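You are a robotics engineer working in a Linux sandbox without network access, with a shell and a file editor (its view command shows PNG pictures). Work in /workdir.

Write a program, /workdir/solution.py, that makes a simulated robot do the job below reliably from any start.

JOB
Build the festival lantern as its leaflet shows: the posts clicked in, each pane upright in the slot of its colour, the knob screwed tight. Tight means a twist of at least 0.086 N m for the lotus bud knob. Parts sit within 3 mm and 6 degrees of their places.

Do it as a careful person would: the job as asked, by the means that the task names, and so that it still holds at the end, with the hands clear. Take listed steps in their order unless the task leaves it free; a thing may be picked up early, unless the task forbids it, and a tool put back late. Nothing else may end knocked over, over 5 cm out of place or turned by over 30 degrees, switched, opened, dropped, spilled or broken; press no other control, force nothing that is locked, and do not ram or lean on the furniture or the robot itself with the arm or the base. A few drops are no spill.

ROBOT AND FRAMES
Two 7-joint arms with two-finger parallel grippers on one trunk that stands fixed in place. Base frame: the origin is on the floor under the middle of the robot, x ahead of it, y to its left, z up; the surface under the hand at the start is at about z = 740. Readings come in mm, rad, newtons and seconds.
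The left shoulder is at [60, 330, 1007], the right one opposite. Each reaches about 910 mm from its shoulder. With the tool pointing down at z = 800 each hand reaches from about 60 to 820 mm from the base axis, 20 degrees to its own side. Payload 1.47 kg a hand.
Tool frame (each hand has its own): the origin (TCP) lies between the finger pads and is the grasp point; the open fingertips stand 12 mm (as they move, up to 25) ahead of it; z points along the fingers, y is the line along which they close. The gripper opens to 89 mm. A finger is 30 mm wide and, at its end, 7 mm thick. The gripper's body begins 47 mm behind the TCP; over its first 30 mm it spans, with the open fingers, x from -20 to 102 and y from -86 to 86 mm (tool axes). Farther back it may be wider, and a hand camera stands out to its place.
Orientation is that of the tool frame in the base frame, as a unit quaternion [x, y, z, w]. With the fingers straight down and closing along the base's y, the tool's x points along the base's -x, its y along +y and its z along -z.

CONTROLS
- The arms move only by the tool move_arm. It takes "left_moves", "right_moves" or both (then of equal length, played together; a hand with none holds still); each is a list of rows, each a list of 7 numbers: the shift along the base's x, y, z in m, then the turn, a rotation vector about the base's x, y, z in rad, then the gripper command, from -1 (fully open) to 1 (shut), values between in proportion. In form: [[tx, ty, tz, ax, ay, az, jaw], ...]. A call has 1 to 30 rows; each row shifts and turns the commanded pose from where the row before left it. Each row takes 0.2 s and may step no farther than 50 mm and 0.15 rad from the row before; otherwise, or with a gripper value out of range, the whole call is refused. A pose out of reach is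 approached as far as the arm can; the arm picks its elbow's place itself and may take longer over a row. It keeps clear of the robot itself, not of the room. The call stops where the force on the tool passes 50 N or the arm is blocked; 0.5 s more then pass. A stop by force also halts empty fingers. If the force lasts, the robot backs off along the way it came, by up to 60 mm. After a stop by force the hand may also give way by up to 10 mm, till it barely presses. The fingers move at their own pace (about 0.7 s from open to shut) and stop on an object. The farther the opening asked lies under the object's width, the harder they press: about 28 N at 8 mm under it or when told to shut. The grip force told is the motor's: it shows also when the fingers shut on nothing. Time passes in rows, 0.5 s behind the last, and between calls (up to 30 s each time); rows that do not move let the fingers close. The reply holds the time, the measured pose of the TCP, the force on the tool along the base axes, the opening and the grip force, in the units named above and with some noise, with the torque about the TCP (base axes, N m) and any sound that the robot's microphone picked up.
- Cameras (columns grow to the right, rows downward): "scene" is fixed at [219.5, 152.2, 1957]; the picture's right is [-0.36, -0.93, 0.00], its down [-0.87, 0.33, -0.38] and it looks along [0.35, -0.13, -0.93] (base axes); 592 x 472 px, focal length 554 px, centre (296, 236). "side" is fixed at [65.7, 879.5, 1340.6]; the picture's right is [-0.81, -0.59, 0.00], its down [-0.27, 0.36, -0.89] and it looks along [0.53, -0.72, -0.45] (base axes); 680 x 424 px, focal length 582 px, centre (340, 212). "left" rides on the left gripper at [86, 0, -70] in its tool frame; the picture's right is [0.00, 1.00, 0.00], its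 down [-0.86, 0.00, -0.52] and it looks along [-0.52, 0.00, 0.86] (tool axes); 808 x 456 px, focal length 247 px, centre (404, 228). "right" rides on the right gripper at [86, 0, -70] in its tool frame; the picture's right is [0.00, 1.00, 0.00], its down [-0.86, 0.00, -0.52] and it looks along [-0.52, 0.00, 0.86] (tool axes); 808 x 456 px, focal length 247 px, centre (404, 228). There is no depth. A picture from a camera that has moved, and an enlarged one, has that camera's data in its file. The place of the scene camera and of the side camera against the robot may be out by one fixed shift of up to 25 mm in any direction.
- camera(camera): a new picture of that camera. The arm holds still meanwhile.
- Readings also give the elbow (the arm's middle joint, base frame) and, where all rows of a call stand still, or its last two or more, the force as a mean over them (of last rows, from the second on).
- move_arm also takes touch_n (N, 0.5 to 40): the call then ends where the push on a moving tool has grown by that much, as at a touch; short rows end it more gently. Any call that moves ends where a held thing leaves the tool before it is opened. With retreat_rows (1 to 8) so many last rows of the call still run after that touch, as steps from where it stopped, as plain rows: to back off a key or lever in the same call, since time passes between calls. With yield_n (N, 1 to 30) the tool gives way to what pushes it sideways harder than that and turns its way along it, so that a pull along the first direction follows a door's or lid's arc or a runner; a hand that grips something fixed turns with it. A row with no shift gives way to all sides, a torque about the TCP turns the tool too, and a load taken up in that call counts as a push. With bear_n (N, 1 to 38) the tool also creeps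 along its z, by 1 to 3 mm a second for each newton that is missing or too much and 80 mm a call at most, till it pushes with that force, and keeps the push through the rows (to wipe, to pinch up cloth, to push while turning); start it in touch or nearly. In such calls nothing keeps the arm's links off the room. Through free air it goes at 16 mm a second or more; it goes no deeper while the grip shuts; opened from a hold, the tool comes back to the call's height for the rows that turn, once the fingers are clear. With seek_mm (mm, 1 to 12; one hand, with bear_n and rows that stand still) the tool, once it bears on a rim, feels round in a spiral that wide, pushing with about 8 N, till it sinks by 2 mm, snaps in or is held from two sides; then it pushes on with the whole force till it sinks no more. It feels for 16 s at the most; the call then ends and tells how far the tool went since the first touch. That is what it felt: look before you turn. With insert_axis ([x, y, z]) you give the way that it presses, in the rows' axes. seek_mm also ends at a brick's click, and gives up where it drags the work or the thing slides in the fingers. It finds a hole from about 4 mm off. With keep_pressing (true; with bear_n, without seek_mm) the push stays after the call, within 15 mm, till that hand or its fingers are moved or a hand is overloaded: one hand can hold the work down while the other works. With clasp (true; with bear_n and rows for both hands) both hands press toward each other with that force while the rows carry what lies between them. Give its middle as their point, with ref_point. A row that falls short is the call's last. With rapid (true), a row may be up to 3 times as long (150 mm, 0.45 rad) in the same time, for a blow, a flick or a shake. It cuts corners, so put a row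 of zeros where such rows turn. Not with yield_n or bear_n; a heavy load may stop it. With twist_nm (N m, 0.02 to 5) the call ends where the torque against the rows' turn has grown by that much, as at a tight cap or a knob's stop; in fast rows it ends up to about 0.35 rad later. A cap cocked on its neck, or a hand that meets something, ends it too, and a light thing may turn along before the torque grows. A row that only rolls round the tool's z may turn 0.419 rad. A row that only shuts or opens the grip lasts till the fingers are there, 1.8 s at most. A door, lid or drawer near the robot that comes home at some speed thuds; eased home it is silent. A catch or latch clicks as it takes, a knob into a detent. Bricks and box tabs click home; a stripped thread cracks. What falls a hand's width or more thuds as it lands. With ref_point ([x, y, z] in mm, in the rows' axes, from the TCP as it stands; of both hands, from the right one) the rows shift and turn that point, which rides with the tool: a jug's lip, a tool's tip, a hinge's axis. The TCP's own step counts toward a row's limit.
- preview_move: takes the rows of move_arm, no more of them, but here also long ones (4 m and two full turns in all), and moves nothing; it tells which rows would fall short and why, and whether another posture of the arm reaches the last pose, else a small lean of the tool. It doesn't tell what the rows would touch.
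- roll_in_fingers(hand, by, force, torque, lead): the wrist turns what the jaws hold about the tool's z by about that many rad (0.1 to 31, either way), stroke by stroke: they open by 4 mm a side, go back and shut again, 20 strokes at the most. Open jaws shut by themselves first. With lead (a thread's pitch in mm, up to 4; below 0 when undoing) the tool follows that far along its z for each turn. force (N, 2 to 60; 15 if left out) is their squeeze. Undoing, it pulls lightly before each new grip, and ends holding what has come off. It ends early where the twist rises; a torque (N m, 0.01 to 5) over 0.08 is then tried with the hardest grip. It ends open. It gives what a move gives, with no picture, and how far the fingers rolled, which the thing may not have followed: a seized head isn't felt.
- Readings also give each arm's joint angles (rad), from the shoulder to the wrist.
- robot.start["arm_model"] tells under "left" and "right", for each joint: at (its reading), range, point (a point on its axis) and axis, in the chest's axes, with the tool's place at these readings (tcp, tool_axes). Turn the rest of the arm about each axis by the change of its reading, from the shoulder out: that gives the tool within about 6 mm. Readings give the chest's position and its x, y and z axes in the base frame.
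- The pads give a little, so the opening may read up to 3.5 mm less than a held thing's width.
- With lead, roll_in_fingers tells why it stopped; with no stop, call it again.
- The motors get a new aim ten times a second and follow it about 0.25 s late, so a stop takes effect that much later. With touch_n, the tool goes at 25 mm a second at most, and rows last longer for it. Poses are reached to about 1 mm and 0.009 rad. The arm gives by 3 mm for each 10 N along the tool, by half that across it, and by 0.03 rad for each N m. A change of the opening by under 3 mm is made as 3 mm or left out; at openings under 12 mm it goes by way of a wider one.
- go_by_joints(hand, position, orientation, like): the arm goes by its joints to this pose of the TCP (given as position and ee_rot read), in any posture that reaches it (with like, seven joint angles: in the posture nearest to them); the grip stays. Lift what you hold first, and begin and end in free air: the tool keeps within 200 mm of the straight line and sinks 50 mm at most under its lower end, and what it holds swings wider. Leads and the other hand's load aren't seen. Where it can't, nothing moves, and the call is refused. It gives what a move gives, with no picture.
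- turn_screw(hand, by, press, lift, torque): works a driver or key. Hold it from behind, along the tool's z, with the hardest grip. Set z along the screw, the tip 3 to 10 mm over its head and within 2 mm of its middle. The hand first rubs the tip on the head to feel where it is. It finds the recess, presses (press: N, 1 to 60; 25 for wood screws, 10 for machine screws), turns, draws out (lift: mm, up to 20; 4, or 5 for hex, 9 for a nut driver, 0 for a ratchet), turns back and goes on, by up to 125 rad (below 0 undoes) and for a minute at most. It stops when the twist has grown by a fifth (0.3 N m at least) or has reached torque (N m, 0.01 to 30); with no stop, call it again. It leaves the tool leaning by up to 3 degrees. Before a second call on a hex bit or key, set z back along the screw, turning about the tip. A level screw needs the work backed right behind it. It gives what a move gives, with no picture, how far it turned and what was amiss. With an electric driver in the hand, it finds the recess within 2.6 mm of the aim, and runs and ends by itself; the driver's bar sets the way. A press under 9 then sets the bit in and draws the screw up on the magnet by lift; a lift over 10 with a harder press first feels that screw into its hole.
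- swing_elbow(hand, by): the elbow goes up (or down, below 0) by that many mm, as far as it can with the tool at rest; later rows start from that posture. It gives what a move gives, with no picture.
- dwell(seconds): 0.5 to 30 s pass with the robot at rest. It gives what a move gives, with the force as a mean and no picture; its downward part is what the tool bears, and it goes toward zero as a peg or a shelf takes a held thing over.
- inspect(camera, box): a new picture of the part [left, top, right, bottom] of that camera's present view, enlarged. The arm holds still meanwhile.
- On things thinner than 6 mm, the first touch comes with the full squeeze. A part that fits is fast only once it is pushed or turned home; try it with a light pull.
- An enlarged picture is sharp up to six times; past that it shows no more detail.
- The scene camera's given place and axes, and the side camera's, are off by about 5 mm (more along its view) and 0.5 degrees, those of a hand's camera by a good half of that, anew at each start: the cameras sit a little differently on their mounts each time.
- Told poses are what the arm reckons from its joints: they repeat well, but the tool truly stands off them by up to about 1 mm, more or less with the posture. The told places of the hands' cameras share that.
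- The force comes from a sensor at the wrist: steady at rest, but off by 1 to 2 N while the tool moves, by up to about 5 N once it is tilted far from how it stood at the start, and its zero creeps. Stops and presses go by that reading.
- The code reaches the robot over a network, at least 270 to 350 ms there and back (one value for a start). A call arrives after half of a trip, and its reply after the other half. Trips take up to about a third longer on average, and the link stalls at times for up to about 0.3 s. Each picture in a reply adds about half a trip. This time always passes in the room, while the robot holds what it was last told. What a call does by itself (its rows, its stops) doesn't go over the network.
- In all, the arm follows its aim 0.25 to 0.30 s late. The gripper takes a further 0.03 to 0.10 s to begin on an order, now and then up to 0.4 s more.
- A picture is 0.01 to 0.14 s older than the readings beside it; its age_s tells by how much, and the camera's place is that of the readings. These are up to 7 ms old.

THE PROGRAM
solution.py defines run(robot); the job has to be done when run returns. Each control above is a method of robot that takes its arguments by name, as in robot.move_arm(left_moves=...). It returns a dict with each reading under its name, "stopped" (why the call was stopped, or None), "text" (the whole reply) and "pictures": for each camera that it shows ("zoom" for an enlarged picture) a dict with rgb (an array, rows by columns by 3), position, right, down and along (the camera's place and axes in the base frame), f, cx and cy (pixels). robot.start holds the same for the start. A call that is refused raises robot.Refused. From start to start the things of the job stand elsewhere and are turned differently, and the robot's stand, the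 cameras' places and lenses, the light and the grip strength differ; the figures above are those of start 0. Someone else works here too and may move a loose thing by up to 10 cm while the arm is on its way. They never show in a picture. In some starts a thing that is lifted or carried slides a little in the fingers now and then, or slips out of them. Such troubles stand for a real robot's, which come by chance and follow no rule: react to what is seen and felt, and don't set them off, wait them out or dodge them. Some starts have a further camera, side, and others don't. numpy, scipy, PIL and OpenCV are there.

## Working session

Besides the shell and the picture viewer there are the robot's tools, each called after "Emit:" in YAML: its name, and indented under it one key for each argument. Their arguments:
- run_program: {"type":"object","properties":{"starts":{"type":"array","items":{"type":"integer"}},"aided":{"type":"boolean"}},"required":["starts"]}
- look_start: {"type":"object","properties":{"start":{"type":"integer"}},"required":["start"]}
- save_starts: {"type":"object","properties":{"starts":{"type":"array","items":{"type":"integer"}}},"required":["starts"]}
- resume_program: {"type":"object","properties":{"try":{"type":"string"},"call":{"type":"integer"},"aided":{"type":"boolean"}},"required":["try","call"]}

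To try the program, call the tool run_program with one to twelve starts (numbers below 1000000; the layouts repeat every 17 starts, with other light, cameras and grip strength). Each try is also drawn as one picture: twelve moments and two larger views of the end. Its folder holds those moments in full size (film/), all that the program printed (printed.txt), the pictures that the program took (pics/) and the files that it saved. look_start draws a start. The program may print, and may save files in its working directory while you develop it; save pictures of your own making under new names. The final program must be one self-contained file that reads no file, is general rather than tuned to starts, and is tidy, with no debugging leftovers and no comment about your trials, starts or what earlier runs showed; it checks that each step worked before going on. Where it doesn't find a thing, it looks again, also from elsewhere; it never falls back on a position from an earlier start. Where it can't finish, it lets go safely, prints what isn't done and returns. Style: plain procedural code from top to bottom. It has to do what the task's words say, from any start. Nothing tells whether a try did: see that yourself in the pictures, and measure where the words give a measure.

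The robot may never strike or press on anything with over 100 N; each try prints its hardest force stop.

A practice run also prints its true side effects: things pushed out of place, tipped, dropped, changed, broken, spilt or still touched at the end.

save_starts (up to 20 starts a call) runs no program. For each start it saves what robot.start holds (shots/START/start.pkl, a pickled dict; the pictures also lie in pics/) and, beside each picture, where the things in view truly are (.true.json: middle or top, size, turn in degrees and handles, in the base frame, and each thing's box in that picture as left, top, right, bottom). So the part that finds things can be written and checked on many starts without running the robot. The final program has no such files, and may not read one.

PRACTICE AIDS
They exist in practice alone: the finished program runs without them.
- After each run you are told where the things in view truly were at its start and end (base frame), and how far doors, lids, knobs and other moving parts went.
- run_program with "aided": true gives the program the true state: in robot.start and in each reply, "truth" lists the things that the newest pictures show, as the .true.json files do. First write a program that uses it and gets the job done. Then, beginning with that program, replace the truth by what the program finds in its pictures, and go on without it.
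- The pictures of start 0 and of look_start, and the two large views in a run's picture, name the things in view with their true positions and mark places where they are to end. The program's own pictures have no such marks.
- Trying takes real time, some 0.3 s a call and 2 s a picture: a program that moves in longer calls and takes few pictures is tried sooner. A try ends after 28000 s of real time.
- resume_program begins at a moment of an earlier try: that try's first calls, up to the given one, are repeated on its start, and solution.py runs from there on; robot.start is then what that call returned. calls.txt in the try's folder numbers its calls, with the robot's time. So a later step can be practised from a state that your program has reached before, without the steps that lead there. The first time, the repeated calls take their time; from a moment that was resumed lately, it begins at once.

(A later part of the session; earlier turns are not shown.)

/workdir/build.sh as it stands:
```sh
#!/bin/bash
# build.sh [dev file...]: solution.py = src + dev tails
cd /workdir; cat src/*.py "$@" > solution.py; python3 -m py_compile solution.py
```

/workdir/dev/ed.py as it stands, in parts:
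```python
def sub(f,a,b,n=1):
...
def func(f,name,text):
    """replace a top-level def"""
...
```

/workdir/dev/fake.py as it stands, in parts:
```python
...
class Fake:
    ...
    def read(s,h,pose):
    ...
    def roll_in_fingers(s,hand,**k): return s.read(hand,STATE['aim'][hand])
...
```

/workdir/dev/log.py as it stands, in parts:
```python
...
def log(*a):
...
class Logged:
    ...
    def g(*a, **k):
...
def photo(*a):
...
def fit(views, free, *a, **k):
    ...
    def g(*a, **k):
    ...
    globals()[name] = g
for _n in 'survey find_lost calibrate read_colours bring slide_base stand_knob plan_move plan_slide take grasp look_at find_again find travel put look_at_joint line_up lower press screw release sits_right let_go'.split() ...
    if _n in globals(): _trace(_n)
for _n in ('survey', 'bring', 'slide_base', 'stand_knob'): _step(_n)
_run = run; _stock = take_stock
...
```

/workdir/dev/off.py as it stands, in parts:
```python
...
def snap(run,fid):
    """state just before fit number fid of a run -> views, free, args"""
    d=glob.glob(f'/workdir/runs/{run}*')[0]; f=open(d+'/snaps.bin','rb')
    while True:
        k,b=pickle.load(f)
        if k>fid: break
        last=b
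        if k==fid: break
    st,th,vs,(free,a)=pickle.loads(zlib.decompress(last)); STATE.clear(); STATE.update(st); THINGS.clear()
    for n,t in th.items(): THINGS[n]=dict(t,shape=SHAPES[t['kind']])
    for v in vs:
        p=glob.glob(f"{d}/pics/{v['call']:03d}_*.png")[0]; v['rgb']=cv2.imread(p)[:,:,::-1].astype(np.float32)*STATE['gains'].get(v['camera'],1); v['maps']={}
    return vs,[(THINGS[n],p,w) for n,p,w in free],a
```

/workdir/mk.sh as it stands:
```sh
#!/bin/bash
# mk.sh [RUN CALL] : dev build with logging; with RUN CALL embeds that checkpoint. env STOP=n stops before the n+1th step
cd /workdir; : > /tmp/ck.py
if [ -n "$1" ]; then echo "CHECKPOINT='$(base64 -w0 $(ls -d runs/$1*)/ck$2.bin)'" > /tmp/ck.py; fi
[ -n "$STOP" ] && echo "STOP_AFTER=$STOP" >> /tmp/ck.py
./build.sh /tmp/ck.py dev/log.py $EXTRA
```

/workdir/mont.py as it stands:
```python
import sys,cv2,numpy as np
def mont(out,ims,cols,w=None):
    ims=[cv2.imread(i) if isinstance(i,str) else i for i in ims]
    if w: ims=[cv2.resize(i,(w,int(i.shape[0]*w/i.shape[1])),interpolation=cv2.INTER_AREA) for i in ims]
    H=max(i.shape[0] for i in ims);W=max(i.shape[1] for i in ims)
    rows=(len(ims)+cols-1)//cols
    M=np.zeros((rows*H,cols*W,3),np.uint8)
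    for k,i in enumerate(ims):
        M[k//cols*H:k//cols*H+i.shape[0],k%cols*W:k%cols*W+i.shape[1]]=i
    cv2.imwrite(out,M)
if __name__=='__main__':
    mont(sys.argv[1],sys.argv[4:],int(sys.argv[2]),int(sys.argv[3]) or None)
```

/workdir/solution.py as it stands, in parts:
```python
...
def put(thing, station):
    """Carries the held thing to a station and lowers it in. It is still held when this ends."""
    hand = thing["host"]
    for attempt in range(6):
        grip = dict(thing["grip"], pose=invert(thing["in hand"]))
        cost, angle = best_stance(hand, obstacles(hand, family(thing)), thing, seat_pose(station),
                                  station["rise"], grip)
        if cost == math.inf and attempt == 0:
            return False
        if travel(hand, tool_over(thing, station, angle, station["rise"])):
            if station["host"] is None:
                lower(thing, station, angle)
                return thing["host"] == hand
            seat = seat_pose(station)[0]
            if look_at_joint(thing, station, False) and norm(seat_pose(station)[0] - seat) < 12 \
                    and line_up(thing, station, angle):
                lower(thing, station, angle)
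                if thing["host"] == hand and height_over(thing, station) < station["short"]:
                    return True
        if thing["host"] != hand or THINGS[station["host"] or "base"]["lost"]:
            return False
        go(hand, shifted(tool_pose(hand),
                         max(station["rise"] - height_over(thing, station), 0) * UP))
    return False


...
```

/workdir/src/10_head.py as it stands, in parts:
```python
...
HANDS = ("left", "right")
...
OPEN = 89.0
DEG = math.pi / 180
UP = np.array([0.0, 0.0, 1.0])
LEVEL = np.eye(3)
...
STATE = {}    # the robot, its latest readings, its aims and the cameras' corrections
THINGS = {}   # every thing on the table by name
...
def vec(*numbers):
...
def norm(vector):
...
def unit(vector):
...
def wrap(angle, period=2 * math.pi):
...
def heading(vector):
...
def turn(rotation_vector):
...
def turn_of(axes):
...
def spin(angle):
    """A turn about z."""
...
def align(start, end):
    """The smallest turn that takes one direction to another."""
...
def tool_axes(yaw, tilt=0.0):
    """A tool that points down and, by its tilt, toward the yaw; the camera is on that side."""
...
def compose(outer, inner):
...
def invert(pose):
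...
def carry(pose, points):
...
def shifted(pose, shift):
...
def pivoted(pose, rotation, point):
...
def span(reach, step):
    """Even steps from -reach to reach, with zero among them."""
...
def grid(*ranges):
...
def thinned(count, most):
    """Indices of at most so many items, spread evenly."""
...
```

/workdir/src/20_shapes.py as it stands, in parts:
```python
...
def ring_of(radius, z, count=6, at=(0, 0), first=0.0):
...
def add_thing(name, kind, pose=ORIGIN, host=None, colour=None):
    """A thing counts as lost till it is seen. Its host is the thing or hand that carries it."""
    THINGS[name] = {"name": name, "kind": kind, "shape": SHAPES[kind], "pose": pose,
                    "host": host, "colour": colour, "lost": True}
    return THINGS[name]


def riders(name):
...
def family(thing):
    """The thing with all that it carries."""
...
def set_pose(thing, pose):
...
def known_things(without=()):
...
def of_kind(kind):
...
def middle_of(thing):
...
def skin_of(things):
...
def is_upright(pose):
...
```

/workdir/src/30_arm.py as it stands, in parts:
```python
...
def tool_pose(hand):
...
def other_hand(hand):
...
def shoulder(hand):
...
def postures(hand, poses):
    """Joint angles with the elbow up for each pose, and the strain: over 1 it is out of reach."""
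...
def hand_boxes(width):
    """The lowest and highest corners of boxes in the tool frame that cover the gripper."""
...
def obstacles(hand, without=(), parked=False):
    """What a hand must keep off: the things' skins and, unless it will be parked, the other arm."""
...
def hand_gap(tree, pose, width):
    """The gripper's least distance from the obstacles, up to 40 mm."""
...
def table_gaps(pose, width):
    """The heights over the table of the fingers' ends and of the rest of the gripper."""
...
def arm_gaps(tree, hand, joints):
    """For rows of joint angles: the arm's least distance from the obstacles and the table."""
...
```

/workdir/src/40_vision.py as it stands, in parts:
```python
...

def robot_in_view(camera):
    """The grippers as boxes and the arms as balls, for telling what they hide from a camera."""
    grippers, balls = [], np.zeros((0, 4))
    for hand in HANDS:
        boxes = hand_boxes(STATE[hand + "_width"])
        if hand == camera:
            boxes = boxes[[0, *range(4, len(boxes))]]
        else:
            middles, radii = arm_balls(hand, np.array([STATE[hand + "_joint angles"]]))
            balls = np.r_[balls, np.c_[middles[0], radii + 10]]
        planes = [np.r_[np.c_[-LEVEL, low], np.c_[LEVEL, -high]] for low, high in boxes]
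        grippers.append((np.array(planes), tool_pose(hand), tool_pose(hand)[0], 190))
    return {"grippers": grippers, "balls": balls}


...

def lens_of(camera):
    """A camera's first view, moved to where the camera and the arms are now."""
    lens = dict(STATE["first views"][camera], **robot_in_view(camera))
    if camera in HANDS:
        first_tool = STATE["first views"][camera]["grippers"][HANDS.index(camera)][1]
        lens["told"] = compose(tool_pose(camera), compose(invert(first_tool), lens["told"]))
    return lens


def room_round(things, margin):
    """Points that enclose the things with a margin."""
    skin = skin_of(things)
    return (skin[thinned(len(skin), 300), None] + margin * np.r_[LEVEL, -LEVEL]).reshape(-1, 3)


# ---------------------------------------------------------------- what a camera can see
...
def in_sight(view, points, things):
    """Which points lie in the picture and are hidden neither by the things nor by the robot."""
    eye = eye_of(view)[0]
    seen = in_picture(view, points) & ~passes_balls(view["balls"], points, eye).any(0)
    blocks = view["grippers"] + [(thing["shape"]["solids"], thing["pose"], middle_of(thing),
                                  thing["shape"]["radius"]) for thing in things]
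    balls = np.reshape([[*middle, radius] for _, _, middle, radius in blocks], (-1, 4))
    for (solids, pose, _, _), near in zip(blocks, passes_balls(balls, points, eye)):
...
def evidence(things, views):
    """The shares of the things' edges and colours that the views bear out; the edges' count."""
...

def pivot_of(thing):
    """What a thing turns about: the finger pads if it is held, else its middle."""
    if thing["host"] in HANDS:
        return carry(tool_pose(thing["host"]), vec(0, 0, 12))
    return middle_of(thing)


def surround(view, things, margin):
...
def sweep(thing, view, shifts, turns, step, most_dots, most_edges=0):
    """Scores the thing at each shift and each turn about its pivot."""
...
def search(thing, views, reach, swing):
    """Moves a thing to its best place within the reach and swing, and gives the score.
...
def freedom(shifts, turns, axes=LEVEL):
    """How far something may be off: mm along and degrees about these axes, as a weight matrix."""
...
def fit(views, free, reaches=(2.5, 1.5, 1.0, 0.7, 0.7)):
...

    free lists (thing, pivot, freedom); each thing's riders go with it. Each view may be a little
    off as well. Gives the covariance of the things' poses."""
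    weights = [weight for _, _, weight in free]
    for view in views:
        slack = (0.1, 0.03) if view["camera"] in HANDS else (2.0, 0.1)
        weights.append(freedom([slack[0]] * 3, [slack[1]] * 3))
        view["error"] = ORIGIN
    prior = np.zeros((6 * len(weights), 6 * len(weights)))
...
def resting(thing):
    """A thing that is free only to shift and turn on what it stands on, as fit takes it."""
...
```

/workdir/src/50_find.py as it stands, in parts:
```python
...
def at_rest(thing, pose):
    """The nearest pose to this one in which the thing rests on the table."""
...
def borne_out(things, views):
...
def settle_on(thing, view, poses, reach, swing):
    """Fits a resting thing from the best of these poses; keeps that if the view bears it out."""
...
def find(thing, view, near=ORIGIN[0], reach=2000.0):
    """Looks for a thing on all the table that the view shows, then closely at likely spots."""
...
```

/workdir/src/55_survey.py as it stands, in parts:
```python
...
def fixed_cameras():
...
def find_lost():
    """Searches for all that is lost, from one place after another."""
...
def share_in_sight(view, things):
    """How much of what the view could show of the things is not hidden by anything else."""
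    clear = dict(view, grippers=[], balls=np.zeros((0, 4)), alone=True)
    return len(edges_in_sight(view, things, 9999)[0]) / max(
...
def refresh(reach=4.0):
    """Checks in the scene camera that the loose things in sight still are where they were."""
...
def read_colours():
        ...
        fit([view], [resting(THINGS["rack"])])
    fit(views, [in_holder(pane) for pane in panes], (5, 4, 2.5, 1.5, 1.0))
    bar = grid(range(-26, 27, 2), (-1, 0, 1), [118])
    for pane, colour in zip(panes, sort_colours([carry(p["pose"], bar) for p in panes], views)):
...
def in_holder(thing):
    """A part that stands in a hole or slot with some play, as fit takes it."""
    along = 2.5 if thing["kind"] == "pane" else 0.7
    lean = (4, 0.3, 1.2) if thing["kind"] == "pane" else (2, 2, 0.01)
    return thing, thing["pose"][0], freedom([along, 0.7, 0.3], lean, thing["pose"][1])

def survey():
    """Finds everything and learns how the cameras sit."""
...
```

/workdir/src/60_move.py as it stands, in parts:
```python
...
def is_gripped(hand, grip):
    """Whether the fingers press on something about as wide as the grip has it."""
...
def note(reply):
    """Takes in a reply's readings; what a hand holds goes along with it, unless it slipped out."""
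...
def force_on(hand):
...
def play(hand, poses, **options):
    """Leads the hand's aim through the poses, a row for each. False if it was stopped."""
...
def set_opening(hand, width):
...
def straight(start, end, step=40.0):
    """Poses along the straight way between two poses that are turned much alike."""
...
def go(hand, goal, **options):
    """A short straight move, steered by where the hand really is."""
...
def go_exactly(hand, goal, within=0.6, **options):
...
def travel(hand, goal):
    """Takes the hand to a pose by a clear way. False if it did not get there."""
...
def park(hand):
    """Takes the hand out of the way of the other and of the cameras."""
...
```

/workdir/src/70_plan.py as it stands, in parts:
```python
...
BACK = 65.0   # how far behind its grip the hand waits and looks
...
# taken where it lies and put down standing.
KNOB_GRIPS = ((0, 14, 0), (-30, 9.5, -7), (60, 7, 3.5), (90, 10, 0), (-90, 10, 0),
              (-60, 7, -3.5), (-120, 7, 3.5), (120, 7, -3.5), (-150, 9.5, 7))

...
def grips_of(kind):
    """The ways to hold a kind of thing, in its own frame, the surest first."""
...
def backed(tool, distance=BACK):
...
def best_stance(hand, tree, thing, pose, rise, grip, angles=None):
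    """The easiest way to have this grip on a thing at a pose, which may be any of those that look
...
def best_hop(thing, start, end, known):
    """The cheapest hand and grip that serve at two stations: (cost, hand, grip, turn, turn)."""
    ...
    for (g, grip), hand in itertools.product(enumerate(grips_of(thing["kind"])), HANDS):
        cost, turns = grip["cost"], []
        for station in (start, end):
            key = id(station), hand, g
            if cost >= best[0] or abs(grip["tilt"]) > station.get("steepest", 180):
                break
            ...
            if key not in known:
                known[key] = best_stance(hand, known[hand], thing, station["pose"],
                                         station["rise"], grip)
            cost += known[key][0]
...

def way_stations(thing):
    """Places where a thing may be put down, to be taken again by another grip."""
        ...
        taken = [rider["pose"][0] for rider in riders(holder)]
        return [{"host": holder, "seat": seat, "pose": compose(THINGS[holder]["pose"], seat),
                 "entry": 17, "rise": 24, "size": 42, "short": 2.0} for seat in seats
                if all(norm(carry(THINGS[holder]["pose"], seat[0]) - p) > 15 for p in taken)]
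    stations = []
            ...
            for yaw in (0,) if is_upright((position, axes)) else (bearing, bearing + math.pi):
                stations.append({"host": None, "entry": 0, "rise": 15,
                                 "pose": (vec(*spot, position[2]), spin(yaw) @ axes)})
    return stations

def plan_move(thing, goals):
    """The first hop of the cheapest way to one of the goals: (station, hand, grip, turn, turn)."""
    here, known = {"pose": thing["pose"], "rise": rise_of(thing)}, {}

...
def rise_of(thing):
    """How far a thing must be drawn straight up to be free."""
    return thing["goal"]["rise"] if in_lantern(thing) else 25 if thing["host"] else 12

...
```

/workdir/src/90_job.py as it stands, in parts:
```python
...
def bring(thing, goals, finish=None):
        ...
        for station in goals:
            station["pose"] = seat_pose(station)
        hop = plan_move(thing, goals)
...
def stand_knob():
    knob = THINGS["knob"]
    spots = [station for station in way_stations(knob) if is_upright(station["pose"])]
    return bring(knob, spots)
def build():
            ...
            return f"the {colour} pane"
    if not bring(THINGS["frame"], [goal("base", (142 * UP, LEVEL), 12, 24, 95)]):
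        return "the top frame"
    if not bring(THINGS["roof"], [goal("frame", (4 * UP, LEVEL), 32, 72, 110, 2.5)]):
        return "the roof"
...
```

```bash
cd /workdir && cat > dev/pose.py <<'E'
exec(open('/workdir/dev/off.py').read())
vs,free,a=snap('008',33)
t=THINGS['knob']; g=[g for g in grips_of('knob') if g['tilt']==-30][0]
tool=compose((t['pose'][0],t['pose'][1]@spin(math.pi)),g['pose']); print(tool[0],tool[1][:,2],table_gaps(tool,g['width']),table_gaps(tool,g['opening']))
for b in (0,10,15,20):
    p=backed(tool,b); j,s=postures('left',[p]); tree=obstacles('left',[t]); print(b,p[0],s,arm_gaps(tree,'left',j),hand_gap(tree,p,g['opening']))
E
python3 dev/pose.py; grep -A12 "#50 " runs/008_start6/log.txt | cut -c1-330 | head -20
```

```text
    #50 t115  l2 {'touch_n': 6} [748.1  60.  767.7] F [ 0.2 -1.6  1. ] w 44.6 0.1  
    #51 t117  l1  [748.1  60.2 767.6] F [ 0.6 -1.   0.5] w 26.7 22.0  
   < grasp True 
   #52 t118  l1 {'touch_n': 15} [748.   60.  779.5] F [ 0.2 -0.6  0.3] w 26.7 22.4  
  < take True 
  > put knob @None
  < put False 
 < bring None (3s)
< stand_knob None (3s)
CHECKPOINT 52 bring lamp
> bring lamp [@base]
 fit [41] scene leaflet [865.6 305.5 739.9] yaw 0.0 z [-0.1  0. ] moved [-0.2  0.1 -0.1] 0.1deg ev 0.92 0.67 400
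 fit [42] scene roof [ 717.  -412.1  740. ] yaw 42.1 z [-0.  0.] moved [ 0.2 -0.2  0. ] 0.0deg ev 0.96 0.86 400Traceback (most recent call last):
  File "/workdir/dev/pose.py", line 2, in <module>
    vs,free,a=snap('008',33)
              ~~~~^^^^^^^^^^
  File "<string>", line 46, in snap
IndexError: list index out of range
```

```bash
cd /workdir && sed -i "s/{v\['call'\]:03d}_/{v['call']+1:03d}_/" dev/off.py; R=runs/008_start6; sed -n '/CHECKPOINT 311/,/CHECKPOINT 338/p' $R/log.txt | grep -v "travel\|fit \[[0-9]*\] scene\|base \[" | cut -c1-150 | tail -32;  sed -n '/CHECKPOINT 338/,/CHECKPOINT 397/p' $R/log.txt | grep "fit.*right" | grep -v base | cut -c1-40 | tr -s ' ' | tr '\n' ' '
```

```text
 < take True 
 > put pane 2 @base
   #324 t518  r26  [ 519.7   92.5 1016. ] F [ 0.1  0.4 -0.8] w 5.0 26.2  
  > look_at_joint pane 2 @base False
   fit [212, 213, 214] right pane 2 [517.5  94.3 903. ] yaw 160.3 z [ 1.6 -1.4] moved [-1.6  1.   0.8] 1.6deg ev 0.90 0.54 490
  < look_at_joint True 
  > line_up pane 2 @base 0.00
   #328 t522  r1  [ 520.    94.2 1015.7] F [ 0.1  0.2 -1.1] w 5.0 26.8  
   #329 t528  r4 {'touch_n': 5} [519.5  94.5 886.7] F [ 0.1  0.7 -0.6] w 5.0 26.2  
   > look_at_joint pane 2 @base True
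    fit [215, 216] right pane 2 [523.1  94.2 773.1] yaw 161.0 z [-1.2 -0.6] moved [ 2.4  0.1 -0.6] 1.4deg ev 0.84 0.41 144
   < look_at_joint True 
   #332 t530  r1  [520.   94.1 887.5] F [-0.2  0.8 -0.5] w 5.0 26.5  
   > look_at_joint pane 2 @base True
    fit [217, 218] right pane 2 [520.5  92.6 774.1] yaw 160.3 z [0.3 0.1] moved [-0.6  0.4  0.3] 0.4deg ev 0.81 0.38 135
   < look_at_joint True 
  < line_up True 
  > lower pane 2 @base 0.00
   #335 t534  r8 {'touch_n': 4} [520.5  94.2 872.3] F [-0.1  1.1  0. ] w 5.0 26.5 stopped in row 8 (right hand): the force on the tool changed by as m
  < lower None 
 < put True 
 > release pane 2 @base
  > let_go right 17
   #336 t535  r1  [520.8  93.3 872.2] F [ 0.3  0.6 -1.1] w 16.8 0.2  
   #337 t537  r2  [520.4  94.9 937.1] F [ 0.1  0.4 -1.3] w 16.8 0.1  
  < let_go True 
  > sits_right pane 2 @base right
   fit [219] right pane 2 [522.2  91.5 758. ] yaw 160.2 z [ 0.1 -0. ] moved [ 1.5 -1.2  0. ] 0.3deg ev 0.83 0.70 136
  < sits_right True 
 < release True 
< bring @base (4s)
CHECKPOINT 338 bring pane 4
 fit [225] right rack [ 615.9 -155.6  fit [226] right pane 4 [ 633.2 -152.  fit [227, 228, 229] right pane 4 [565  fit [230, 231] right pane 4 [563.7   fit [232, 233] right pane 4 [564.8   fit [234, 235] right pane 4 [565.8   fit [236, 237] right pane 4 [564.5   fit [238] right pane 4 [564.2 40.3 7  fit [243] right rack [ 615.6 -156.1  fit [244] right pane 1 [ 530.8 -176.  fit [245, 246, 247] right pane 1 [538  fit [248, 249] right pane 1 [541.6 -  fit [250, 251] right pane 1 [541.1 -  fit [252, 253] right pane 1 [542.8 -  fit [254, 255] right pane 1 [542.1 -  fit [256] right pane 1 [540.1 -24.7 7 
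```

```bash
cd /workdir && R=runs/008_start6; python3 mont.py v/a.png 2 700 $R/f0217.jpg $R/f0219.jpg $R/f0230.jpg $R/f0254.jpg
```

```text
(no output)
```

View /workdir/v/a.png

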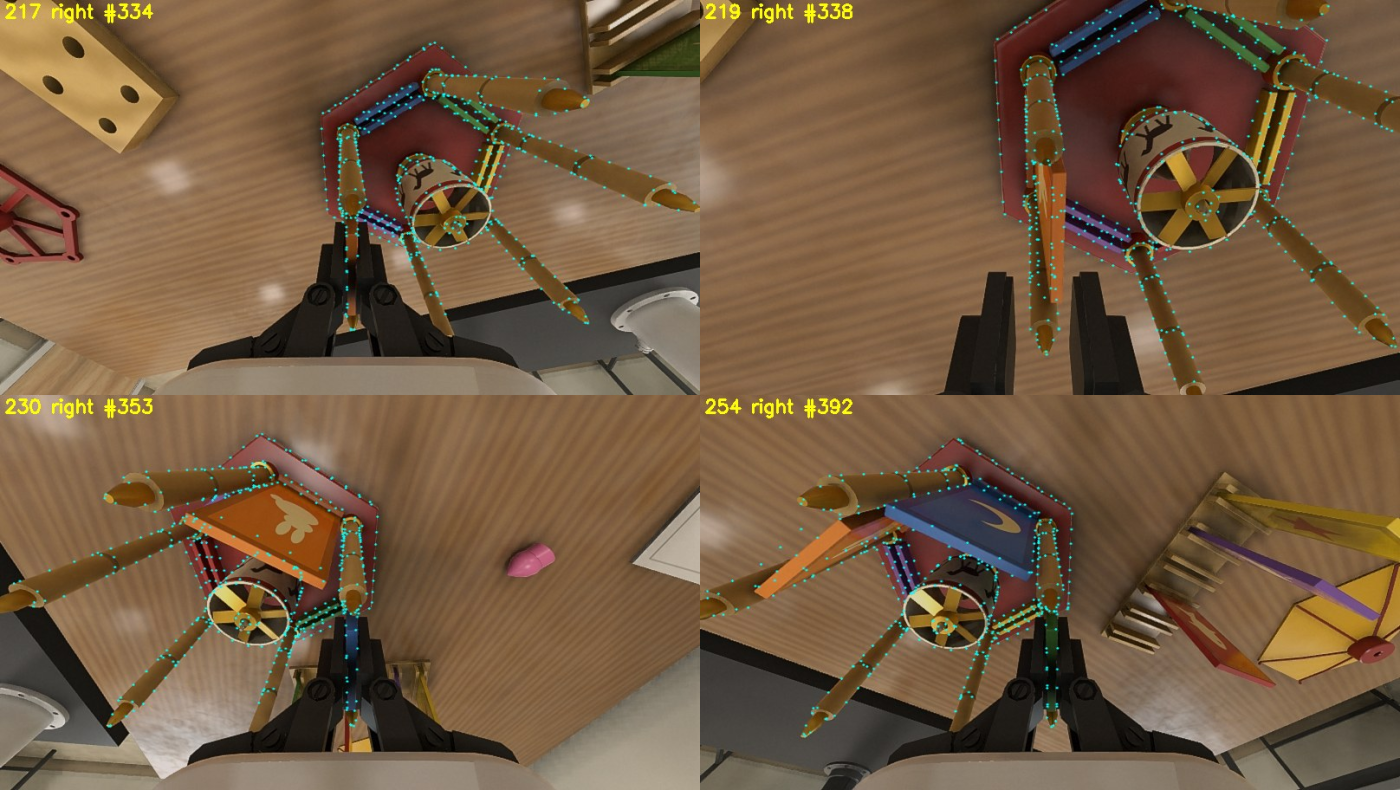

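```bash
cd /workdir && R=runs/008_start6; sed -n '/CHECKPOINT 311/,/CHECKPOINT 397/p' $R/log.txt | grep -B6 "< grasp True" | grep "fit\|#" | cut -c1-130; grep -A3 "> let_go right" $R/log.txt | grep "#" | cut -c1-100
```

```text
   #317 t502  r1  [ 566.6 -169.3  920.4] F [-0.1  0.6 -0.8] w 17.2 0.0  
   #318 t503  r1  [ 565.7 -171.   919.1] F [ 0.1  0.6 -0.5] w 17.2 0.1  
   #319 t504  r1  [ 566.5 -169.9  919.9] F [-0.1  0.6 -0.6] w 17.2 0.1  
   #320 t507  r2 {'touch_n': 6} [ 565.  -168.2  859.7] F [ 0.1  0.5 -0.7] w 17.2 0.2  
   #321 t508  r1 {'touch_n': 6} [ 566.2 -168.7  860.2] F [-0.1  0.4 -0.7] w 17.2 0.2  
   #322 t509  r1  [ 566.2 -169.1  860. ] F [ 0.   0.3 -0.6] w 5.0 26.9  
    fit [226] right pane 4 [ 633.2 -152.   745.7] yaw -75.8 z [ 0.2 -0.1] moved [ 1.1  0.8 -0. ] 2.1deg ev 0.99 0.72 259
   #342 t546  r1  [ 633.8 -152.1  919.7] F [ 0.1  0.5 -0.8] w 16.8 0.1  
   #343 t550  r2 {'touch_n': 6} [ 633.4 -152.8  859.1] F [ 0.1  0.7 -0.5] w 16.8 0.1  
   #344 t551  r1  [ 633.3 -152.8  859. ] F [ 0.3  0.6 -0.7] w 5.0 25.9  
    fit [244] right pane 1 [ 530.8 -176.7  745.2] yaw -75.6 z [ 0.4 -1.1] moved [-1.9  2.4  0. ] 1.0deg ev 0.95 0.65 235
   #371 t588  r1  [ 532.1 -180.   918.6] F [-0.2  0.4 -0.7] w 16.8 0.0  
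   #372 t591  r2 {'touch_n': 6} [ 530.7 -179.3  858.6] F [-0.4  0.6 -0.4] w 16.8 0.1  
   #373 t592  r1 {'touch_n': 6} [ 531.9 -178.4  859.1] F [-0.2  0.6 -0.6] w 16.8 0.0  
   #374 t594  r1  [ 531.9 -178.3  859.1] F [-0.3  0.4 -0.7] w 5.0 26.6  
  #118 t226  r1  [522.6 -43.2 789.5] F [0.8 0.5 0.2] w 33.3 0.0  
  #119 t227  r2  [489.2 -74.  836. ] F [1.  0.4 0.3] w 33.3 0.0  
   #336 t535  r1  [520.8  93.3 872.2] F [ 0.3  0.6 -1.1] w 16.8 0.2  
   #337 t537  r2  [520.4  94.9 937.1] F [ 0.1  0.4 -1.3] w 16.8 0.1  
   #365 t580  r1  [565.3  39.5 871.1] F [ 0.   0.3 -0.6] w 16.8 0.1  
   #366 t581  r2  [564.   39.7 936. ] F [-0.1  0.6 -0.6] w 16.8 0.0  
   #395 t623  r1  [541.2 -25.5 871.2] F [-0.3  0.7 -0.4] w 16.8 0.0  
   #396 t624  r2  [540.  -25.4 937.1] F [ 0.1  0.3 -0.4] w 16.8 0.2  
```

```bash
cd /workdir && cat > /tmp/e.py <<'E'
exec(open('/workdir/dev/ed.py').read())
# ---- vision
sub('40','''def robot_in_view(camera):
    """The grippers as boxes and the arms as balls, for telling what they hide from a camera."""
    grippers, balls = [], np.zeros((0, 4))
    for hand in HANDS:
        boxes = hand_boxes(STATE[hand + "_width"])
        if hand == camera:
            boxes = boxes[[0, *range(4, len(boxes))]]
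''','''def robot_in_view(camera):
    """The grippers as boxes and the arms as balls, for telling what they hide from a camera."""
    grippers, balls = {}, np.zeros((0, 4))
    for hand in HANDS:
        boxes = hand_boxes(STATE[hand + "_width"])
        if hand == camera:
            boxes = boxes[[0, *range(4, len(boxes))]]
''')
sub('40','grippers.append((np.array(planes), tool_pose(hand), tool_pose(hand)[0], 190))','grippers[hand] = np.array(planes), tool_pose(hand)')
func('40','lens_of','''
def lens_of(camera):
    """A camera's first view, moved to where the camera and the arms are now."""
    first = STATE["first views"][camera]
    if camera in HANDS:
        first = lens_at(first, tool_pose(camera))
    return dict(first, **robot_in_view(camera))


def lens_at(view, tool):
    """A hand's view as it would be with the tool at another pose."""
    planes, pose = view["grippers"][view["camera"]]
    return dict(view, told=compose(tool, compose(invert(pose), view["told"])),
                grippers={**view["grippers"], view["camera"]: (planes, tool)})
''')
sub('40','''    blocks = view["grippers"] + [(thing["shape"]["solids"], thing["pose"], middle_of(thing),
                                  thing["shape"]["radius"]) for thing in things]
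''','''    blocks = [(planes, tool, tool[0], 190) for planes, tool in view["grippers"].values()]
    blocks += [(thing["shape"]["solids"], thing["pose"], middle_of(thing), thing["shape"]["radius"])
               for thing in things]
''')
sub('50','grippers=[]','grippers={}'); sub('55','grippers=[]','grippers={}')
func('40','pivot_of','''
def pivot_of(thing):
    """What a thing turns about: the finger pads, its foot in a holder, or else its middle."""
    if thing["host"] in HANDS:
        return carry(tool_pose(thing["host"]), vec(0, 0, 12))
    return thing["pose"][0] if thing["host"] else middle_of(thing)
''')
sub('40','''        slack = (0.1, 0.03) if view["camera"] in HANDS else (2.0, 0.1)
        weights.append(freedom([slack[0]] * 3, [slack[1]] * 3))
''','''        shift, angle = (0.8, 0.15) if view["camera"] in HANDS else (2.0, 0.1)
        if view["camera"] == views[0]["camera"] in HANDS:
            shift, angle = 0.1, 0.03
        weights.append(freedom([shift] * 3, [angle] * 3))
''')
sub('40','''    free lists (thing, pivot, freedom); each thing's riders go with it. Each view may be a little
    off as well. Gives the covariance of the things' poses."""''','''    free lists (thing, pivot, freedom); each thing's riders go with it. Each view may be a little
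    off as well, the first hand's least. Gives the covariance of the things' poses."""''')
sub('55','''def survey():''','''def find_lean(pane, views):
    """Leans a pane in its slot as the views show it best."""
    foot, axes = pane["pose"]
    axes = align(axes[:, 2], UP) @ axes
    set_pose(pane, (foot, axes))
    turns = np.outer(span(9 * DEG, 0.5 * DEG), axes[:, 0])
    scores = sum(sweep(pane, view, np.zeros((1, 3)), turns, 1.0, 200, 250) for view in views)
    set_pose(pane, (foot, turn(turns[scores.argmax()]) @ axes))


def lean_of(thing):
    return math.acos(min(thing["pose"][1][2, 2], 1))


def survey():''')
sub('55','''    lean = (4, 0.3, 1.2) if''','''    lean = (1.5, 0.3, 1.2) if''')
sub('55','''    fit(views, [in_holder(pane) for pane in panes], (5, 4, 2.5, 1.5, 1.0))
''','''    for pane in panes:
        find_lean(pane, views)
    fit(views, [in_holder(pane) for pane in panes], (4, 2.5, 1.5, 1.0))
''')
# ---- plan
sub('70','''KNOB_GRIPS = ((0, 14, 0), (-30, 9.5, -7), (60, 7, 3.5), (90, 10, 0), (-90, 10, 0),
              (-60, 7, -3.5), (-120, 7, 3.5), (120, 7, -3.5), (-150, 9.5, 7))''','''KNOB_GRIPS = ((0, 14, 0), (-30, 7, -7), (60, 6, 5), (90, 10, 0), (-90, 10, 0),
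              (-60, 6, -5), (-120, 6, 5), (120, 6, -5), (-150, 7, 7))''')
sub('70','''        cost, turns = grip["cost"], []
''','''        cost, turns = grip["cost"] + 0.8 * thing["failures"].count((hand, grip["cost"])), []
''')
sub('20','''"host": host, "colour": colour, "lost": True}''','''"host": host, "colour": colour, "lost": True, "failures": []}''')
E
python3 /tmp/e.py && cat > src/80_handle.py <<'E'
# ---------------------------------------------------------------- taking things

def root_of(thing):
    """The thing on the table that carries this one, or the thing itself."""
    return thing if thing["host"] not in THINGS else root_of(THINGS[thing["host"]])


def find_again(root, hand, view):
    """Fits a loose thing in a close view; if it is not there, looks for it round about."""
    if view is not None and settle_on(root, view, [root["pose"]], 10, 0.08):
        return True
    for camera in (hand, *fixed_cameras()):
        if find(root, photo(camera), middle_of(root), 150):
            return True
    for member in family(root):
        member["lost"] = True
    return False


def look_at(thing, hand):
    """Measures a thing from the hand that waits by it. False if it is no longer about there."""
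    root, before = root_of(thing), middle_of(thing)
    view = photo(hand, room_round([thing], 20 if root is thing else 45))
    if not find_again(root, hand, view) or view is None or norm(middle_of(thing) - before) > 12:
        return False
    if thing["kind"] == "pane" and root is not thing:
        find_lean(thing, [view])
    if root is not thing:
        fit([view], [in_holder(thing)], (3, 2, 1.5, 1.0, 0.7))
    return borne_out([thing], [view])


def centred(pose, thing, grip):
    """A thing's pose in the tool frame after the fingers have shut on it."""
    point = carry(pose, carry(grip["pose"], vec(0, 0, 12)))
    closing = pose[1] @ grip["pose"][1][:, 1]
    if thing["kind"] in ("pane", "base"):
        rotation = align(closing, vec(0, 1, 0))
    else:
        rotation = align(pose[1][:, 2], unit(pose[1][:, 2] * (1, 0, 1)))
    return shifted(pivoted(pose, rotation, point), -point[1] * vec(0, 1, 0))


def let_go(hand, opening):
    """Opens the fingers and draws them back."""
    for thing in riders(hand):
        thing["host"] = None
    set_opening(hand, opening)
    return go(hand, backed(tool_pose(hand)))


def grasp(thing, hand, grip, angle):
    """Goes to a thing, looks at it and shuts the fingers on it. False if they hold nothing."""
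    on_thing = compose((vec(0, 0, 0), spin(angle)), grip["pose"])
    STATE["opening"][hand] = grip["opening"]
    if not (park(other_hand(hand)) and travel(hand, backed(compose(thing["pose"], on_thing)))
            and look_at(thing, hand)):
        return False
    tool = compose(thing["pose"], on_thing)
    if go_exactly(hand, backed(tool, BACK - 5), 1.5) and go(hand, tool, touch_n=6) \
            and go_exactly(hand, tool, 0.8, touch_n=6):
        set_opening(hand, max(grip["width"] - (3 if thing["kind"] == "drum" else 9), 0))
        if is_gripped(hand, grip):
            planned = thing["pose"][0], thing["pose"][1] @ spin(angle)
            in_hand = centred(compose(invert(tool_pose(hand)), planned), thing, grip)
            thing.update({"host": hand, "grip": grip,
                          "in hand": (in_hand[0], in_hand[1] @ spin(-angle))})
            return True
    let_go(hand, grip["opening"])
    return False


def take(thing, hand, grip, angle):
    """Grasps a thing and draws it straight out of where it stands."""
    rise = rise_of(thing)
    if not grasp(thing, hand, grip, angle):
        return False
    go(hand, shifted(tool_pose(hand), rise * UP), touch_n=15)
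    return thing["host"] == hand


# ---------------------------------------------------------------- watching a joint

def seat_pose(station):
    if station["host"] is None:
        return station["pose"]
    return compose(THINGS[station["host"]]["pose"], station["seat"])


def height_over(thing, station):
    return thing["pose"][0][2] - seat_pose(station)[0][2]


def joint_of(station):
    """Points that enclose the place where a thing meets its seat."""
    reach = (-station["size"], station["size"])
    return seat_pose(station)[0] + grid(reach, reach, (-8, 8)) + station["mouth"] * UP


def watch(hand, thing, station):
    """Takes the free hand to where its camera best shows the held thing go into its seat.

    The holding hand's camera can't tell well how the thing lies between the pads."""
    seat, held = seat_pose(station)[0], tool_pose(thing["host"])
    cloud, height = obstacles(hand).data, height_over(thing, station)
    tree = cKDTree(np.vstack([cloud, cloud - height * UP, cloud + BACK * UP]))
    bearing, poses = heading(seat - shoulder(hand)), []
    for around, away, level, lean, roll in grid(span(2.0, 0.4), (230, 320), (930, 1020, 1110),
                                                (0.45, 0.85), (-1.4, 0, 1.4)):
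        toward = spin(bearing + around)[:, 0]
        poses.append((vec(*(seat - away * toward)[:2], level),
                      turn(lean * np.cross(toward, UP)) @ tool_axes(bearing + roll)))
    joints, strain = postures(hand, poses)
    skin = skin_of([thing])
    skin = np.r_[skin[thinned(len(skin), 30)], joint_of(station) + height * UP]
    lens, others, ranked = lens_of(hand), known_things(family(thing)), []
    for k in np.flatnonzero((strain < 0.8) & (arm_gaps(tree, hand, joints) > 40)):
        view = lens_at(lens, poses[k])
        seen = in_sight(view, np.r_[skin, skin - height * UP], others).reshape(2, -1).mean(1)
        ray = middle_of(thing) - height * UP - view["told"][0]
        merit = seen[0] * (0.3 + seen[1]) * (0.4 + abs(unit(ray) @ held[1][:, 1]))
        if seen[0] > 0.4:
            ranked.append((norm(ray) / 1500 + 0.3 * strain[k] ** 3 - merit, k))
    roomy = (k for _, k in sorted(ranked) if hand_gap(tree, poses[k], OPEN) > 35)
    STATE["opening"][hand] = OPEN
    return any(travel(hand, poses[k]) for k in itertools.islice(roomy, 3))


def in_fingers(thing, play):
    """A held thing, free to slide and turn on the pads, as fit takes it."""
    twist = 3 if thing["kind"] in ("frame", "roof") else 1
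    return thing, pivot_of(thing), freedom(play * vec(1.5, 0.3, 1.5), play * vec(0.5, 2.5, twist),
                                           tool_pose(thing["host"])[1])


def look_at_joint(thing, station, watchers, closely):
    """Measures the held thing and what it goes into, in the same pictures."""
    hand, root = thing["host"], root_of(THINGS[station["host"]])
    views = [photo(hand), photo(hand, joint_of(station))]
    views += [photo(camera, np.r_[room_round([thing], 25), joint_of(station)])
              for camera in watchers]
    views, start = [view for view in views if view], root["pose"]
    set_pose(root, at_rest(root, start))
    if not closely:
        search(root, views[:1], 6, 0.03)
    fit(views, [in_fingers(thing, 0.35 if closely else 1), resting(root)])
    if not all(matches(thing, view) for view in views):
        set_pose(thing, compose(tool_pose(hand), thing["in hand"]))
        search(thing, views, 20, 0.5)
        fit(views, [in_fingers(thing, 1), resting(root)])
    seen = borne_out([thing], views)
    if seen:
        thing["in hand"] = compose(invert(tool_pose(hand)), thing["pose"])
    if not borne_out(family(root), views):
        set_pose(root, start)
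        find_again(root, hand, None)
        return False
    return seen


def matches(thing, view):
    """Whether a view that shows enough of a thing has its edges where they should be."""
    edges, _, count = evidence([thing], [view])
    return count < 40 or edges > 0.6


# ---------------------------------------------------------------- joining things

def tool_over(thing, station, angle, height):
    """The tool's pose that has the held thing so high over its seat."""
    position, axes = seat_pose(station)
    return compose((position + height * UP, axes @ spin(angle)), invert(thing["in hand"]))


def off_line(thing, station, goal):
    """How far aside the held thing's joint is from where it would be with the tool at the goal."""
    joint = seat_pose(station)[0] + (height_over(thing, station) + station["foot"]) * UP
    change = compose(goal, invert(tool_pose(thing["host"])))
    twist = abs(turn_of(change[1])[2]) * station["size"] if thing["shape"]["fold"] else 0
    return norm((carry(change, joint) - joint)[:2]) + 0.5 * twist


def enter(thing, station, angle, aside):
    """Eases the held thing into the mouth of its seat in small steps, each of which also
    corrects it sideways. False if it meets the rim."""
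    hand, entry = thing["host"], station["entry"]
    free, height = force_on(hand)[2], height_over(thing, station)
    for step in range(20):
        goal = shifted(tool_over(thing, station, angle, height), aside)
        waiting = 0.6 < height - entry < 3.2 and step < 10 and off_line(thing, station, goal) > 0.35
        down = 0.3 if waiting else min(2.0, max(1.3, height - entry - 2.5))
        go(hand, shifted(goal, -down * UP))
        if thing["host"] != hand:
            return False
        height = height_over(thing, station)
        if height < max(entry - 3, station["short"]) or force_on(hand)[2] - free > 2.5:
            break
    return height < max(entry - 2, station["short"])


def lower(thing, station):
    """Lowers the held thing till it meets something. False if that is not its seat."""
    hand = thing["host"]
    drop, aim = height_over(thing, station) + 2.5, STATE["aim"][hand]
    play(hand, straight(aim, shifted(aim, -drop * UP), 2.0), touch_n=3)
    return thing["host"] == hand and height_over(thing, station) < station["short"]


def insert(thing, station, angle, watchers):
    """Brings the held thing down from over its seat and in. Where it meets the rim, it is
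    lifted, measured again and tried a little aside."""
    hand = thing["host"]
    go_exactly(hand, tool_over(thing, station, angle, height_over(thing, station)), 1.5)
    for aside in (0 * UP, 0 * UP, *ring_of(0.8, 0, 4), *ring_of(1.4, 0, 4, first=math.pi / 4)):
        if thing["host"] != hand or not (
                go(hand, tool_over(thing, station, angle, station["entry"] + 7), touch_n=5)
                and thing["host"] == hand and look_at_joint(thing, station, watchers, True)):
            return False
        if enter(thing, station, angle, seat_pose(station)[1] @ aside) and lower(thing, station):
            return True
    return False


def put(thing, station, angle):
    """Carries the held thing to a station and lowers it in. It is still held when this ends."""
    hand = thing["host"]
    for _ in range(3):
        grip = dict(thing["grip"], pose=invert(thing["in hand"]))
        cost, better = best_stance(hand, obstacles(hand, family(thing), parked=True), thing,
                                   seat_pose(station), station["rise"], grip)
        angle = better if cost < math.inf else angle
        if not (park(other_hand(hand)) and thing["host"] == hand
                and travel(hand, tool_over(thing, station, angle, station["rise"]))
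                and thing["host"] == hand):
            return False
        if station["host"] is None:
            return lower(thing, station)
        seat = seat_pose(station)[0]
        watchers = [other_hand(hand)] if watch(other_hand(hand), thing, station) else fixed_cameras()
        if thing["host"] == hand and look_at_joint(thing, station, watchers, False) \
                and norm(seat_pose(station)[0] - seat) < 12 \
                and insert(thing, station, angle, watchers):
            return True
        if thing["host"] != hand:
            return False
        go(hand, shifted(tool_pose(hand),
                         max(station["rise"] - height_over(thing, station), 0) * UP))
        if thing["host"] != hand or THINGS[station["host"]]["lost"]:
            return False
    return False


def press(hand):
    """Pushes the held post straight down, a little harder each time, till it clicks."""
    (position, axes), aim, free = tool_pose(hand), STATE["aim"][hand], force_on(hand)[2]
    clicked = False
    for _ in range(25):
        push = force_on(hand)[2] - free
        if clicked or push > 45.5 or not riders(hand):
            break
        down = min(4.0, (47 - push) / 1.5)
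        moved = go(hand, (vec(*position[:2], tool_pose(hand)[0][2] - down), axes))
        clicked = "snap" in STATE["text"] or "click" in STATE["text"]
        if not moved:
            return clicked
    play(hand, straight(STATE["aim"][hand], (vec(*aim[0][:2], tool_pose(hand)[0][2]), aim[1])))
    return clicked


def screw(hand):
    """Turns the held knob down its thread till it is tight."""
    for _ in range(8):
        note(STATE["robot"].roll_in_fingers(hand=hand, by=31, force=15, torque=0.14, lead=1))
        STATE["aim"][hand] = tool_pose(hand)
        if "twist" in STATE["text"]:
            return True
    return False


def release(thing, station, hand):
    """Lets go of a thing at its station and checks that it stays there."""
    seat = seat_pose(station)
    turned = heading((seat[1].T @ thing["pose"][1])[:, 0])
    let_go(hand, thing["grip"]["opening"])
    thing.update(station=station, lost=False)
    if station["host"] is None:
        set_pose(thing, at_rest(thing, thing["pose"]))
        return True
    if thing["shape"]["fold"]:
        turned -= wrap(turned, 2 * math.pi / thing["shape"]["fold"])
    set_pose(thing, (seat[0], seat[1] @ spin(turned)))
    thing["host"] = station["host"]
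    return sits_right(thing, hand)


def sits_right(thing, hand):
    """Looks with both hands whether a thing sits on its seat, and keeps the pose that it has."""
    station, root = thing["station"], root_of(thing)
    views = [photo(camera, room_round([thing], 45)) for camera in (hand, other_hand(hand))]
    views = [view for view in views if view]
    if thing["kind"] == "pane":
        find_lean(thing, views)
    thing["host"] = None
    fit(views, [resting(root), in_holder(thing)])
    thing["host"] = station["host"]
    return borne_out([thing], views) and norm(thing["pose"][0] - seat_pose(station)[0]) < 2.5 \
        and (thing["kind"] == "pane" or lean_of(thing) < 4.5 * DEG)


def straighten(pane):
    """Sets a pane upright that has tipped against a rail of its slot."""
    for _ in range(4):
        if lean_of(pane) < 1.8 * DEG:
            return True
        here = {"pose": pane["pose"], "rise": 0}
        cost, *hop = best_hop(pane, here, here, {})
        if cost < math.inf and grasp(pane, *hop[:3]):
            hand, (foot, axes) = hop[0], pane["pose"]
            go_exactly(hand, pivoted(tool_pose(hand), align(axes[:, 2], UP), foot), touch_n=8)
            if pane["host"] != hand or not release(pane, pane["station"], hand):
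                return False
    return lean_of(pane) < 1.8 * DEG


E
cat > /tmp/e.py <<'E'
exec(open('/workdir/dev/ed.py').read())
func('90','goal','')
sub('70','''def way_stations(thing):''','''def make_station(host, seat, entry, rise, size, short=1.5, foot=0.0, steepest=180):
    """A seat on a host. A part meets it at the height entry and is clear of all at rise. Its own
    mouth is foot over its origin; size is half the joint's width. A touch that comes short of the
    seat by less than short counts as being in. steepest limits the tilt of the grip."""
    return {"host": host, "seat": seat, "entry": entry, "rise": rise, "size": size, "foot": foot,
            "mouth": entry + foot, "short": short, "steepest": steepest, "pose": seat}


def way_stations(thing):''')
sub('70','''        return [{"host": holder, "seat": seat, "pose": compose(THINGS[holder]["pose"], seat),
                 "entry": 17, "rise": 24, "size": 42, "short": 2.0} for seat in seats
''','''        return [make_station(holder, seat, 16.5, 28, 42, 2.0) for seat in seats
''')
sub('70','''                stations.append({"host": None, "entry": 0, "rise": 15,
                                 "pose": (vec(*spot, position[2]), spin(yaw) @ axes)})
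''','''                pose = vec(*spot, position[2]), spin(yaw) @ axes
                stations.append(make_station(None, pose, 0, 15, 0, 6.0))
''')
sub('70','''            "mouth": entry + foot, "short": short, "steepest": steepest, "pose": seat}''','''            "mouth": entry + foot, "short": short, "steepest": steepest}


def seat_pose(station):
    if station["host"] is None:
        return station["seat"]
    return compose(THINGS[station["host"]]["pose"], station["seat"])''')
func('80','seat_pose','')
sub('70','''abs(grip["tilt"]) > station.get("steepest", 180)''','''abs(grip["tilt"]) > station["steepest"]''')
sub('70','''thing, station["pose"],
''','''thing, seat_pose(station),
''')
sub('70','''here, known = {"pose": thing["pose"], "rise": rise_of(thing)}, {}''','''here, known = make_station(None, thing["pose"], 0, rise_of(thing), 0), {}''')
sub('80','''here = {"pose": pane["pose"], "rise": 0}''','''here = make_station(None, pane["pose"], 0, 0, 0)''')
sub('70','thing["goal"]["rise"]','thing["station"]["rise"]')
func('90','bring','''
def put_back(thing, start):
    """Frees the hand of a thing that could not be put where it should go."""
    hand = thing["host"]
    for station in [start] * (start["host"] is None) + way_stations(thing):
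        if thing["host"] == hand and put(thing, station, 0.0):
            return release(thing, station, hand)
    return thing["host"] != hand


def bring(thing, goals, finish=None):
    """Brings a thing to one of the goals, by way of other places if it takes another grip."""
    for _ in range(10):
        refresh()
        hop = plan_move(thing, goals) if find_lost() else None
        if hop is None:
            return False
        station, hand, grip, angle, end_angle = hop
        start = make_station(thing["host"], thing["pose"], 0, 15, 0, 6.0)
        if take(thing, hand, grip, angle) and put(thing, station, end_angle):
            done = any(station is goal for goal in goals) and (finish is None or finish(hand))
            if release(thing, station, hand) and done:
                return True
        else:
            thing["failures"].append((hand, grip["cost"]))
            if thing["host"] == hand and not put_back(thing, start):
                return False
    return False
''')
s=open('/workdir/src/90_job.py').read()
s=s.replace('goal("','make_station("').replace('is_upright(station["pose"])','is_upright(station["seat"])')
s=s.replace('''        if not bring(pane, [make_station("base", STATE["slots"][colour], 11.8, 145, 42)]):
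''','''        slot = make_station("base", STATE["slots"][colour], 13.0, 148, 40)
        if not (bring(pane, [slot]) and straighten(pane)):
''').replace('(4 * UP, LEVEL), 32, 72, 110, 2.5)','(4 * UP, LEVEL), 32, 72, 110, 2.5, foot=28)')
s=s.replace('''    if not bring(THINGS["frame"]''','''    if not all(straighten(pane) for pane in of_kind("pane")):
        return "the panes"
    if not bring(THINGS["frame"]''')
open('/workdir/src/90_job.py','w').write(s)
sub('/workdir/dev/log.py',"line_up lower press","watch insert enter straighten put_back lower press")
sub('/workdir/dev/log.py',"'slide_base', 'stand_knob'): _step","'slide_base', 'stand_knob', 'straighten'): _step")
E
python3 /tmp/e.py && ./mk.sh
```

```text
(no output)
```

Emit:
run_program:
  starts: [6]

```text
start 6: the program ran to its end; ended at 1167 s after 792 calls; force stops 0; side effects: lantern pane1 is still touched; lantern pane4 is still touched; picture: runs/009_start6/film.png
truly, at the start (base frame, mm): lantern base middle [589.0, 57.0, 756.0], turned -78.0 degrees; lantern lamp middle [566.0, 324.0, 790.0], turned 18.0 degrees; shadow drum middle [776.0, -39.0, 768.0], turned 29.0 degrees; carp pane middle [600.0, -161.0, 805.0], turned -75.0 degrees; star pane middle [702.0, -134.0, 805.0], turned -75.0 degrees; lotus pane middle [532.0, -178.0, 805.0], turned -75.0 degrees; moon pane middle [634.0, -152.0, 805.0], turned -75.0 degrees; hare pane middle [566.0, -170.0, 805.0], turned -75.0 degrees; drum pane middle [668.0, -143.0, 805.0], turned -75.0 degrees; top frame middle [606.0, 500.0, 772.0], turned 131.0 degrees; lantern roof middle [717.0, -413.0, 762.0], turned -78.0 degrees; lantern post middle [637.0, 274.0, 813.0], turned -72.0 degrees; lantern post middle [675.0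, 286.0, 813.0], turned -72.0 degrees; lantern post middle [713.0, 299.0, 813.0], turned -72.0 degrees; lantern post middle [649.0, 236.0, 813.0], turned -72.0 degrees; lantern post middle [687.0, 248.0, 813.0], turned -72.0 degrees
truly, at the end (base frame, mm): lantern base middle [497.0, 27.0, 756.0], turned -79.0 degrees; lantern lamp middle [497.0, 27.0, 808.0], turned -8.0 degrees; shadow drum middle [497.0, 26.0, 822.0], turned 15.0 degrees; carp pane middle [647.0, -180.0, 845.0], turned -52.0 degrees; star pane middle [704.0, -134.0, 805.0], turned -75.0 degrees; lotus pane middle [535.0, -178.0, 805.0], turned -75.0 degrees; moon pane middle [664.0, -167.0, 834.0], turned -52.0 degrees; hare pane middle [520.0, 93.0, 817.0], turned 161.0 degrees; drum pane middle [671.0, -142.0, 805.0], turned -75.0 degrees; top frame middle [659.0, 558.0, 772.0], turned 134.0 degrees; lantern roof middle [717.0, -413.0, 762.0], turned -78.0 degrees; lantern post middle [572.0, 1.0, 826.0], turned -91.0 degrees; lantern post middle [557.0, 79.0, 826.0], turned -79.0 degrees; lantern post middle [481.0, 105.0, 826.0], turned -67.0 degrees; lantern post middle [512.0, -52.0, 826.0], turned -94.0 degrees; lantern post middle [436.0, -26.0, 826.0], turned -108.0 degrees
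survey ok #2-39 77s; stand_knob ok #39-55 43s;  lamp ok #55-92 52s;  drum ok #92-128 53s; slide_base ok #128-145 34s;  post 2 ok #145-197 74s;  post 1 ok #197-233 53s;  post 4 ok #233-271 54s;  post 3 ok #271-308 54s;  post 6 ok #308-352 63s;  post 5 ok #352-390 64s;  pane 2 ok #390-427 64s; straighten pane 2 ok #427-440 23s;  pane 4 FAILED #440-792 451s; Not done: the blue pane and what follows.
cpu 96s calls 792 time 1167
```

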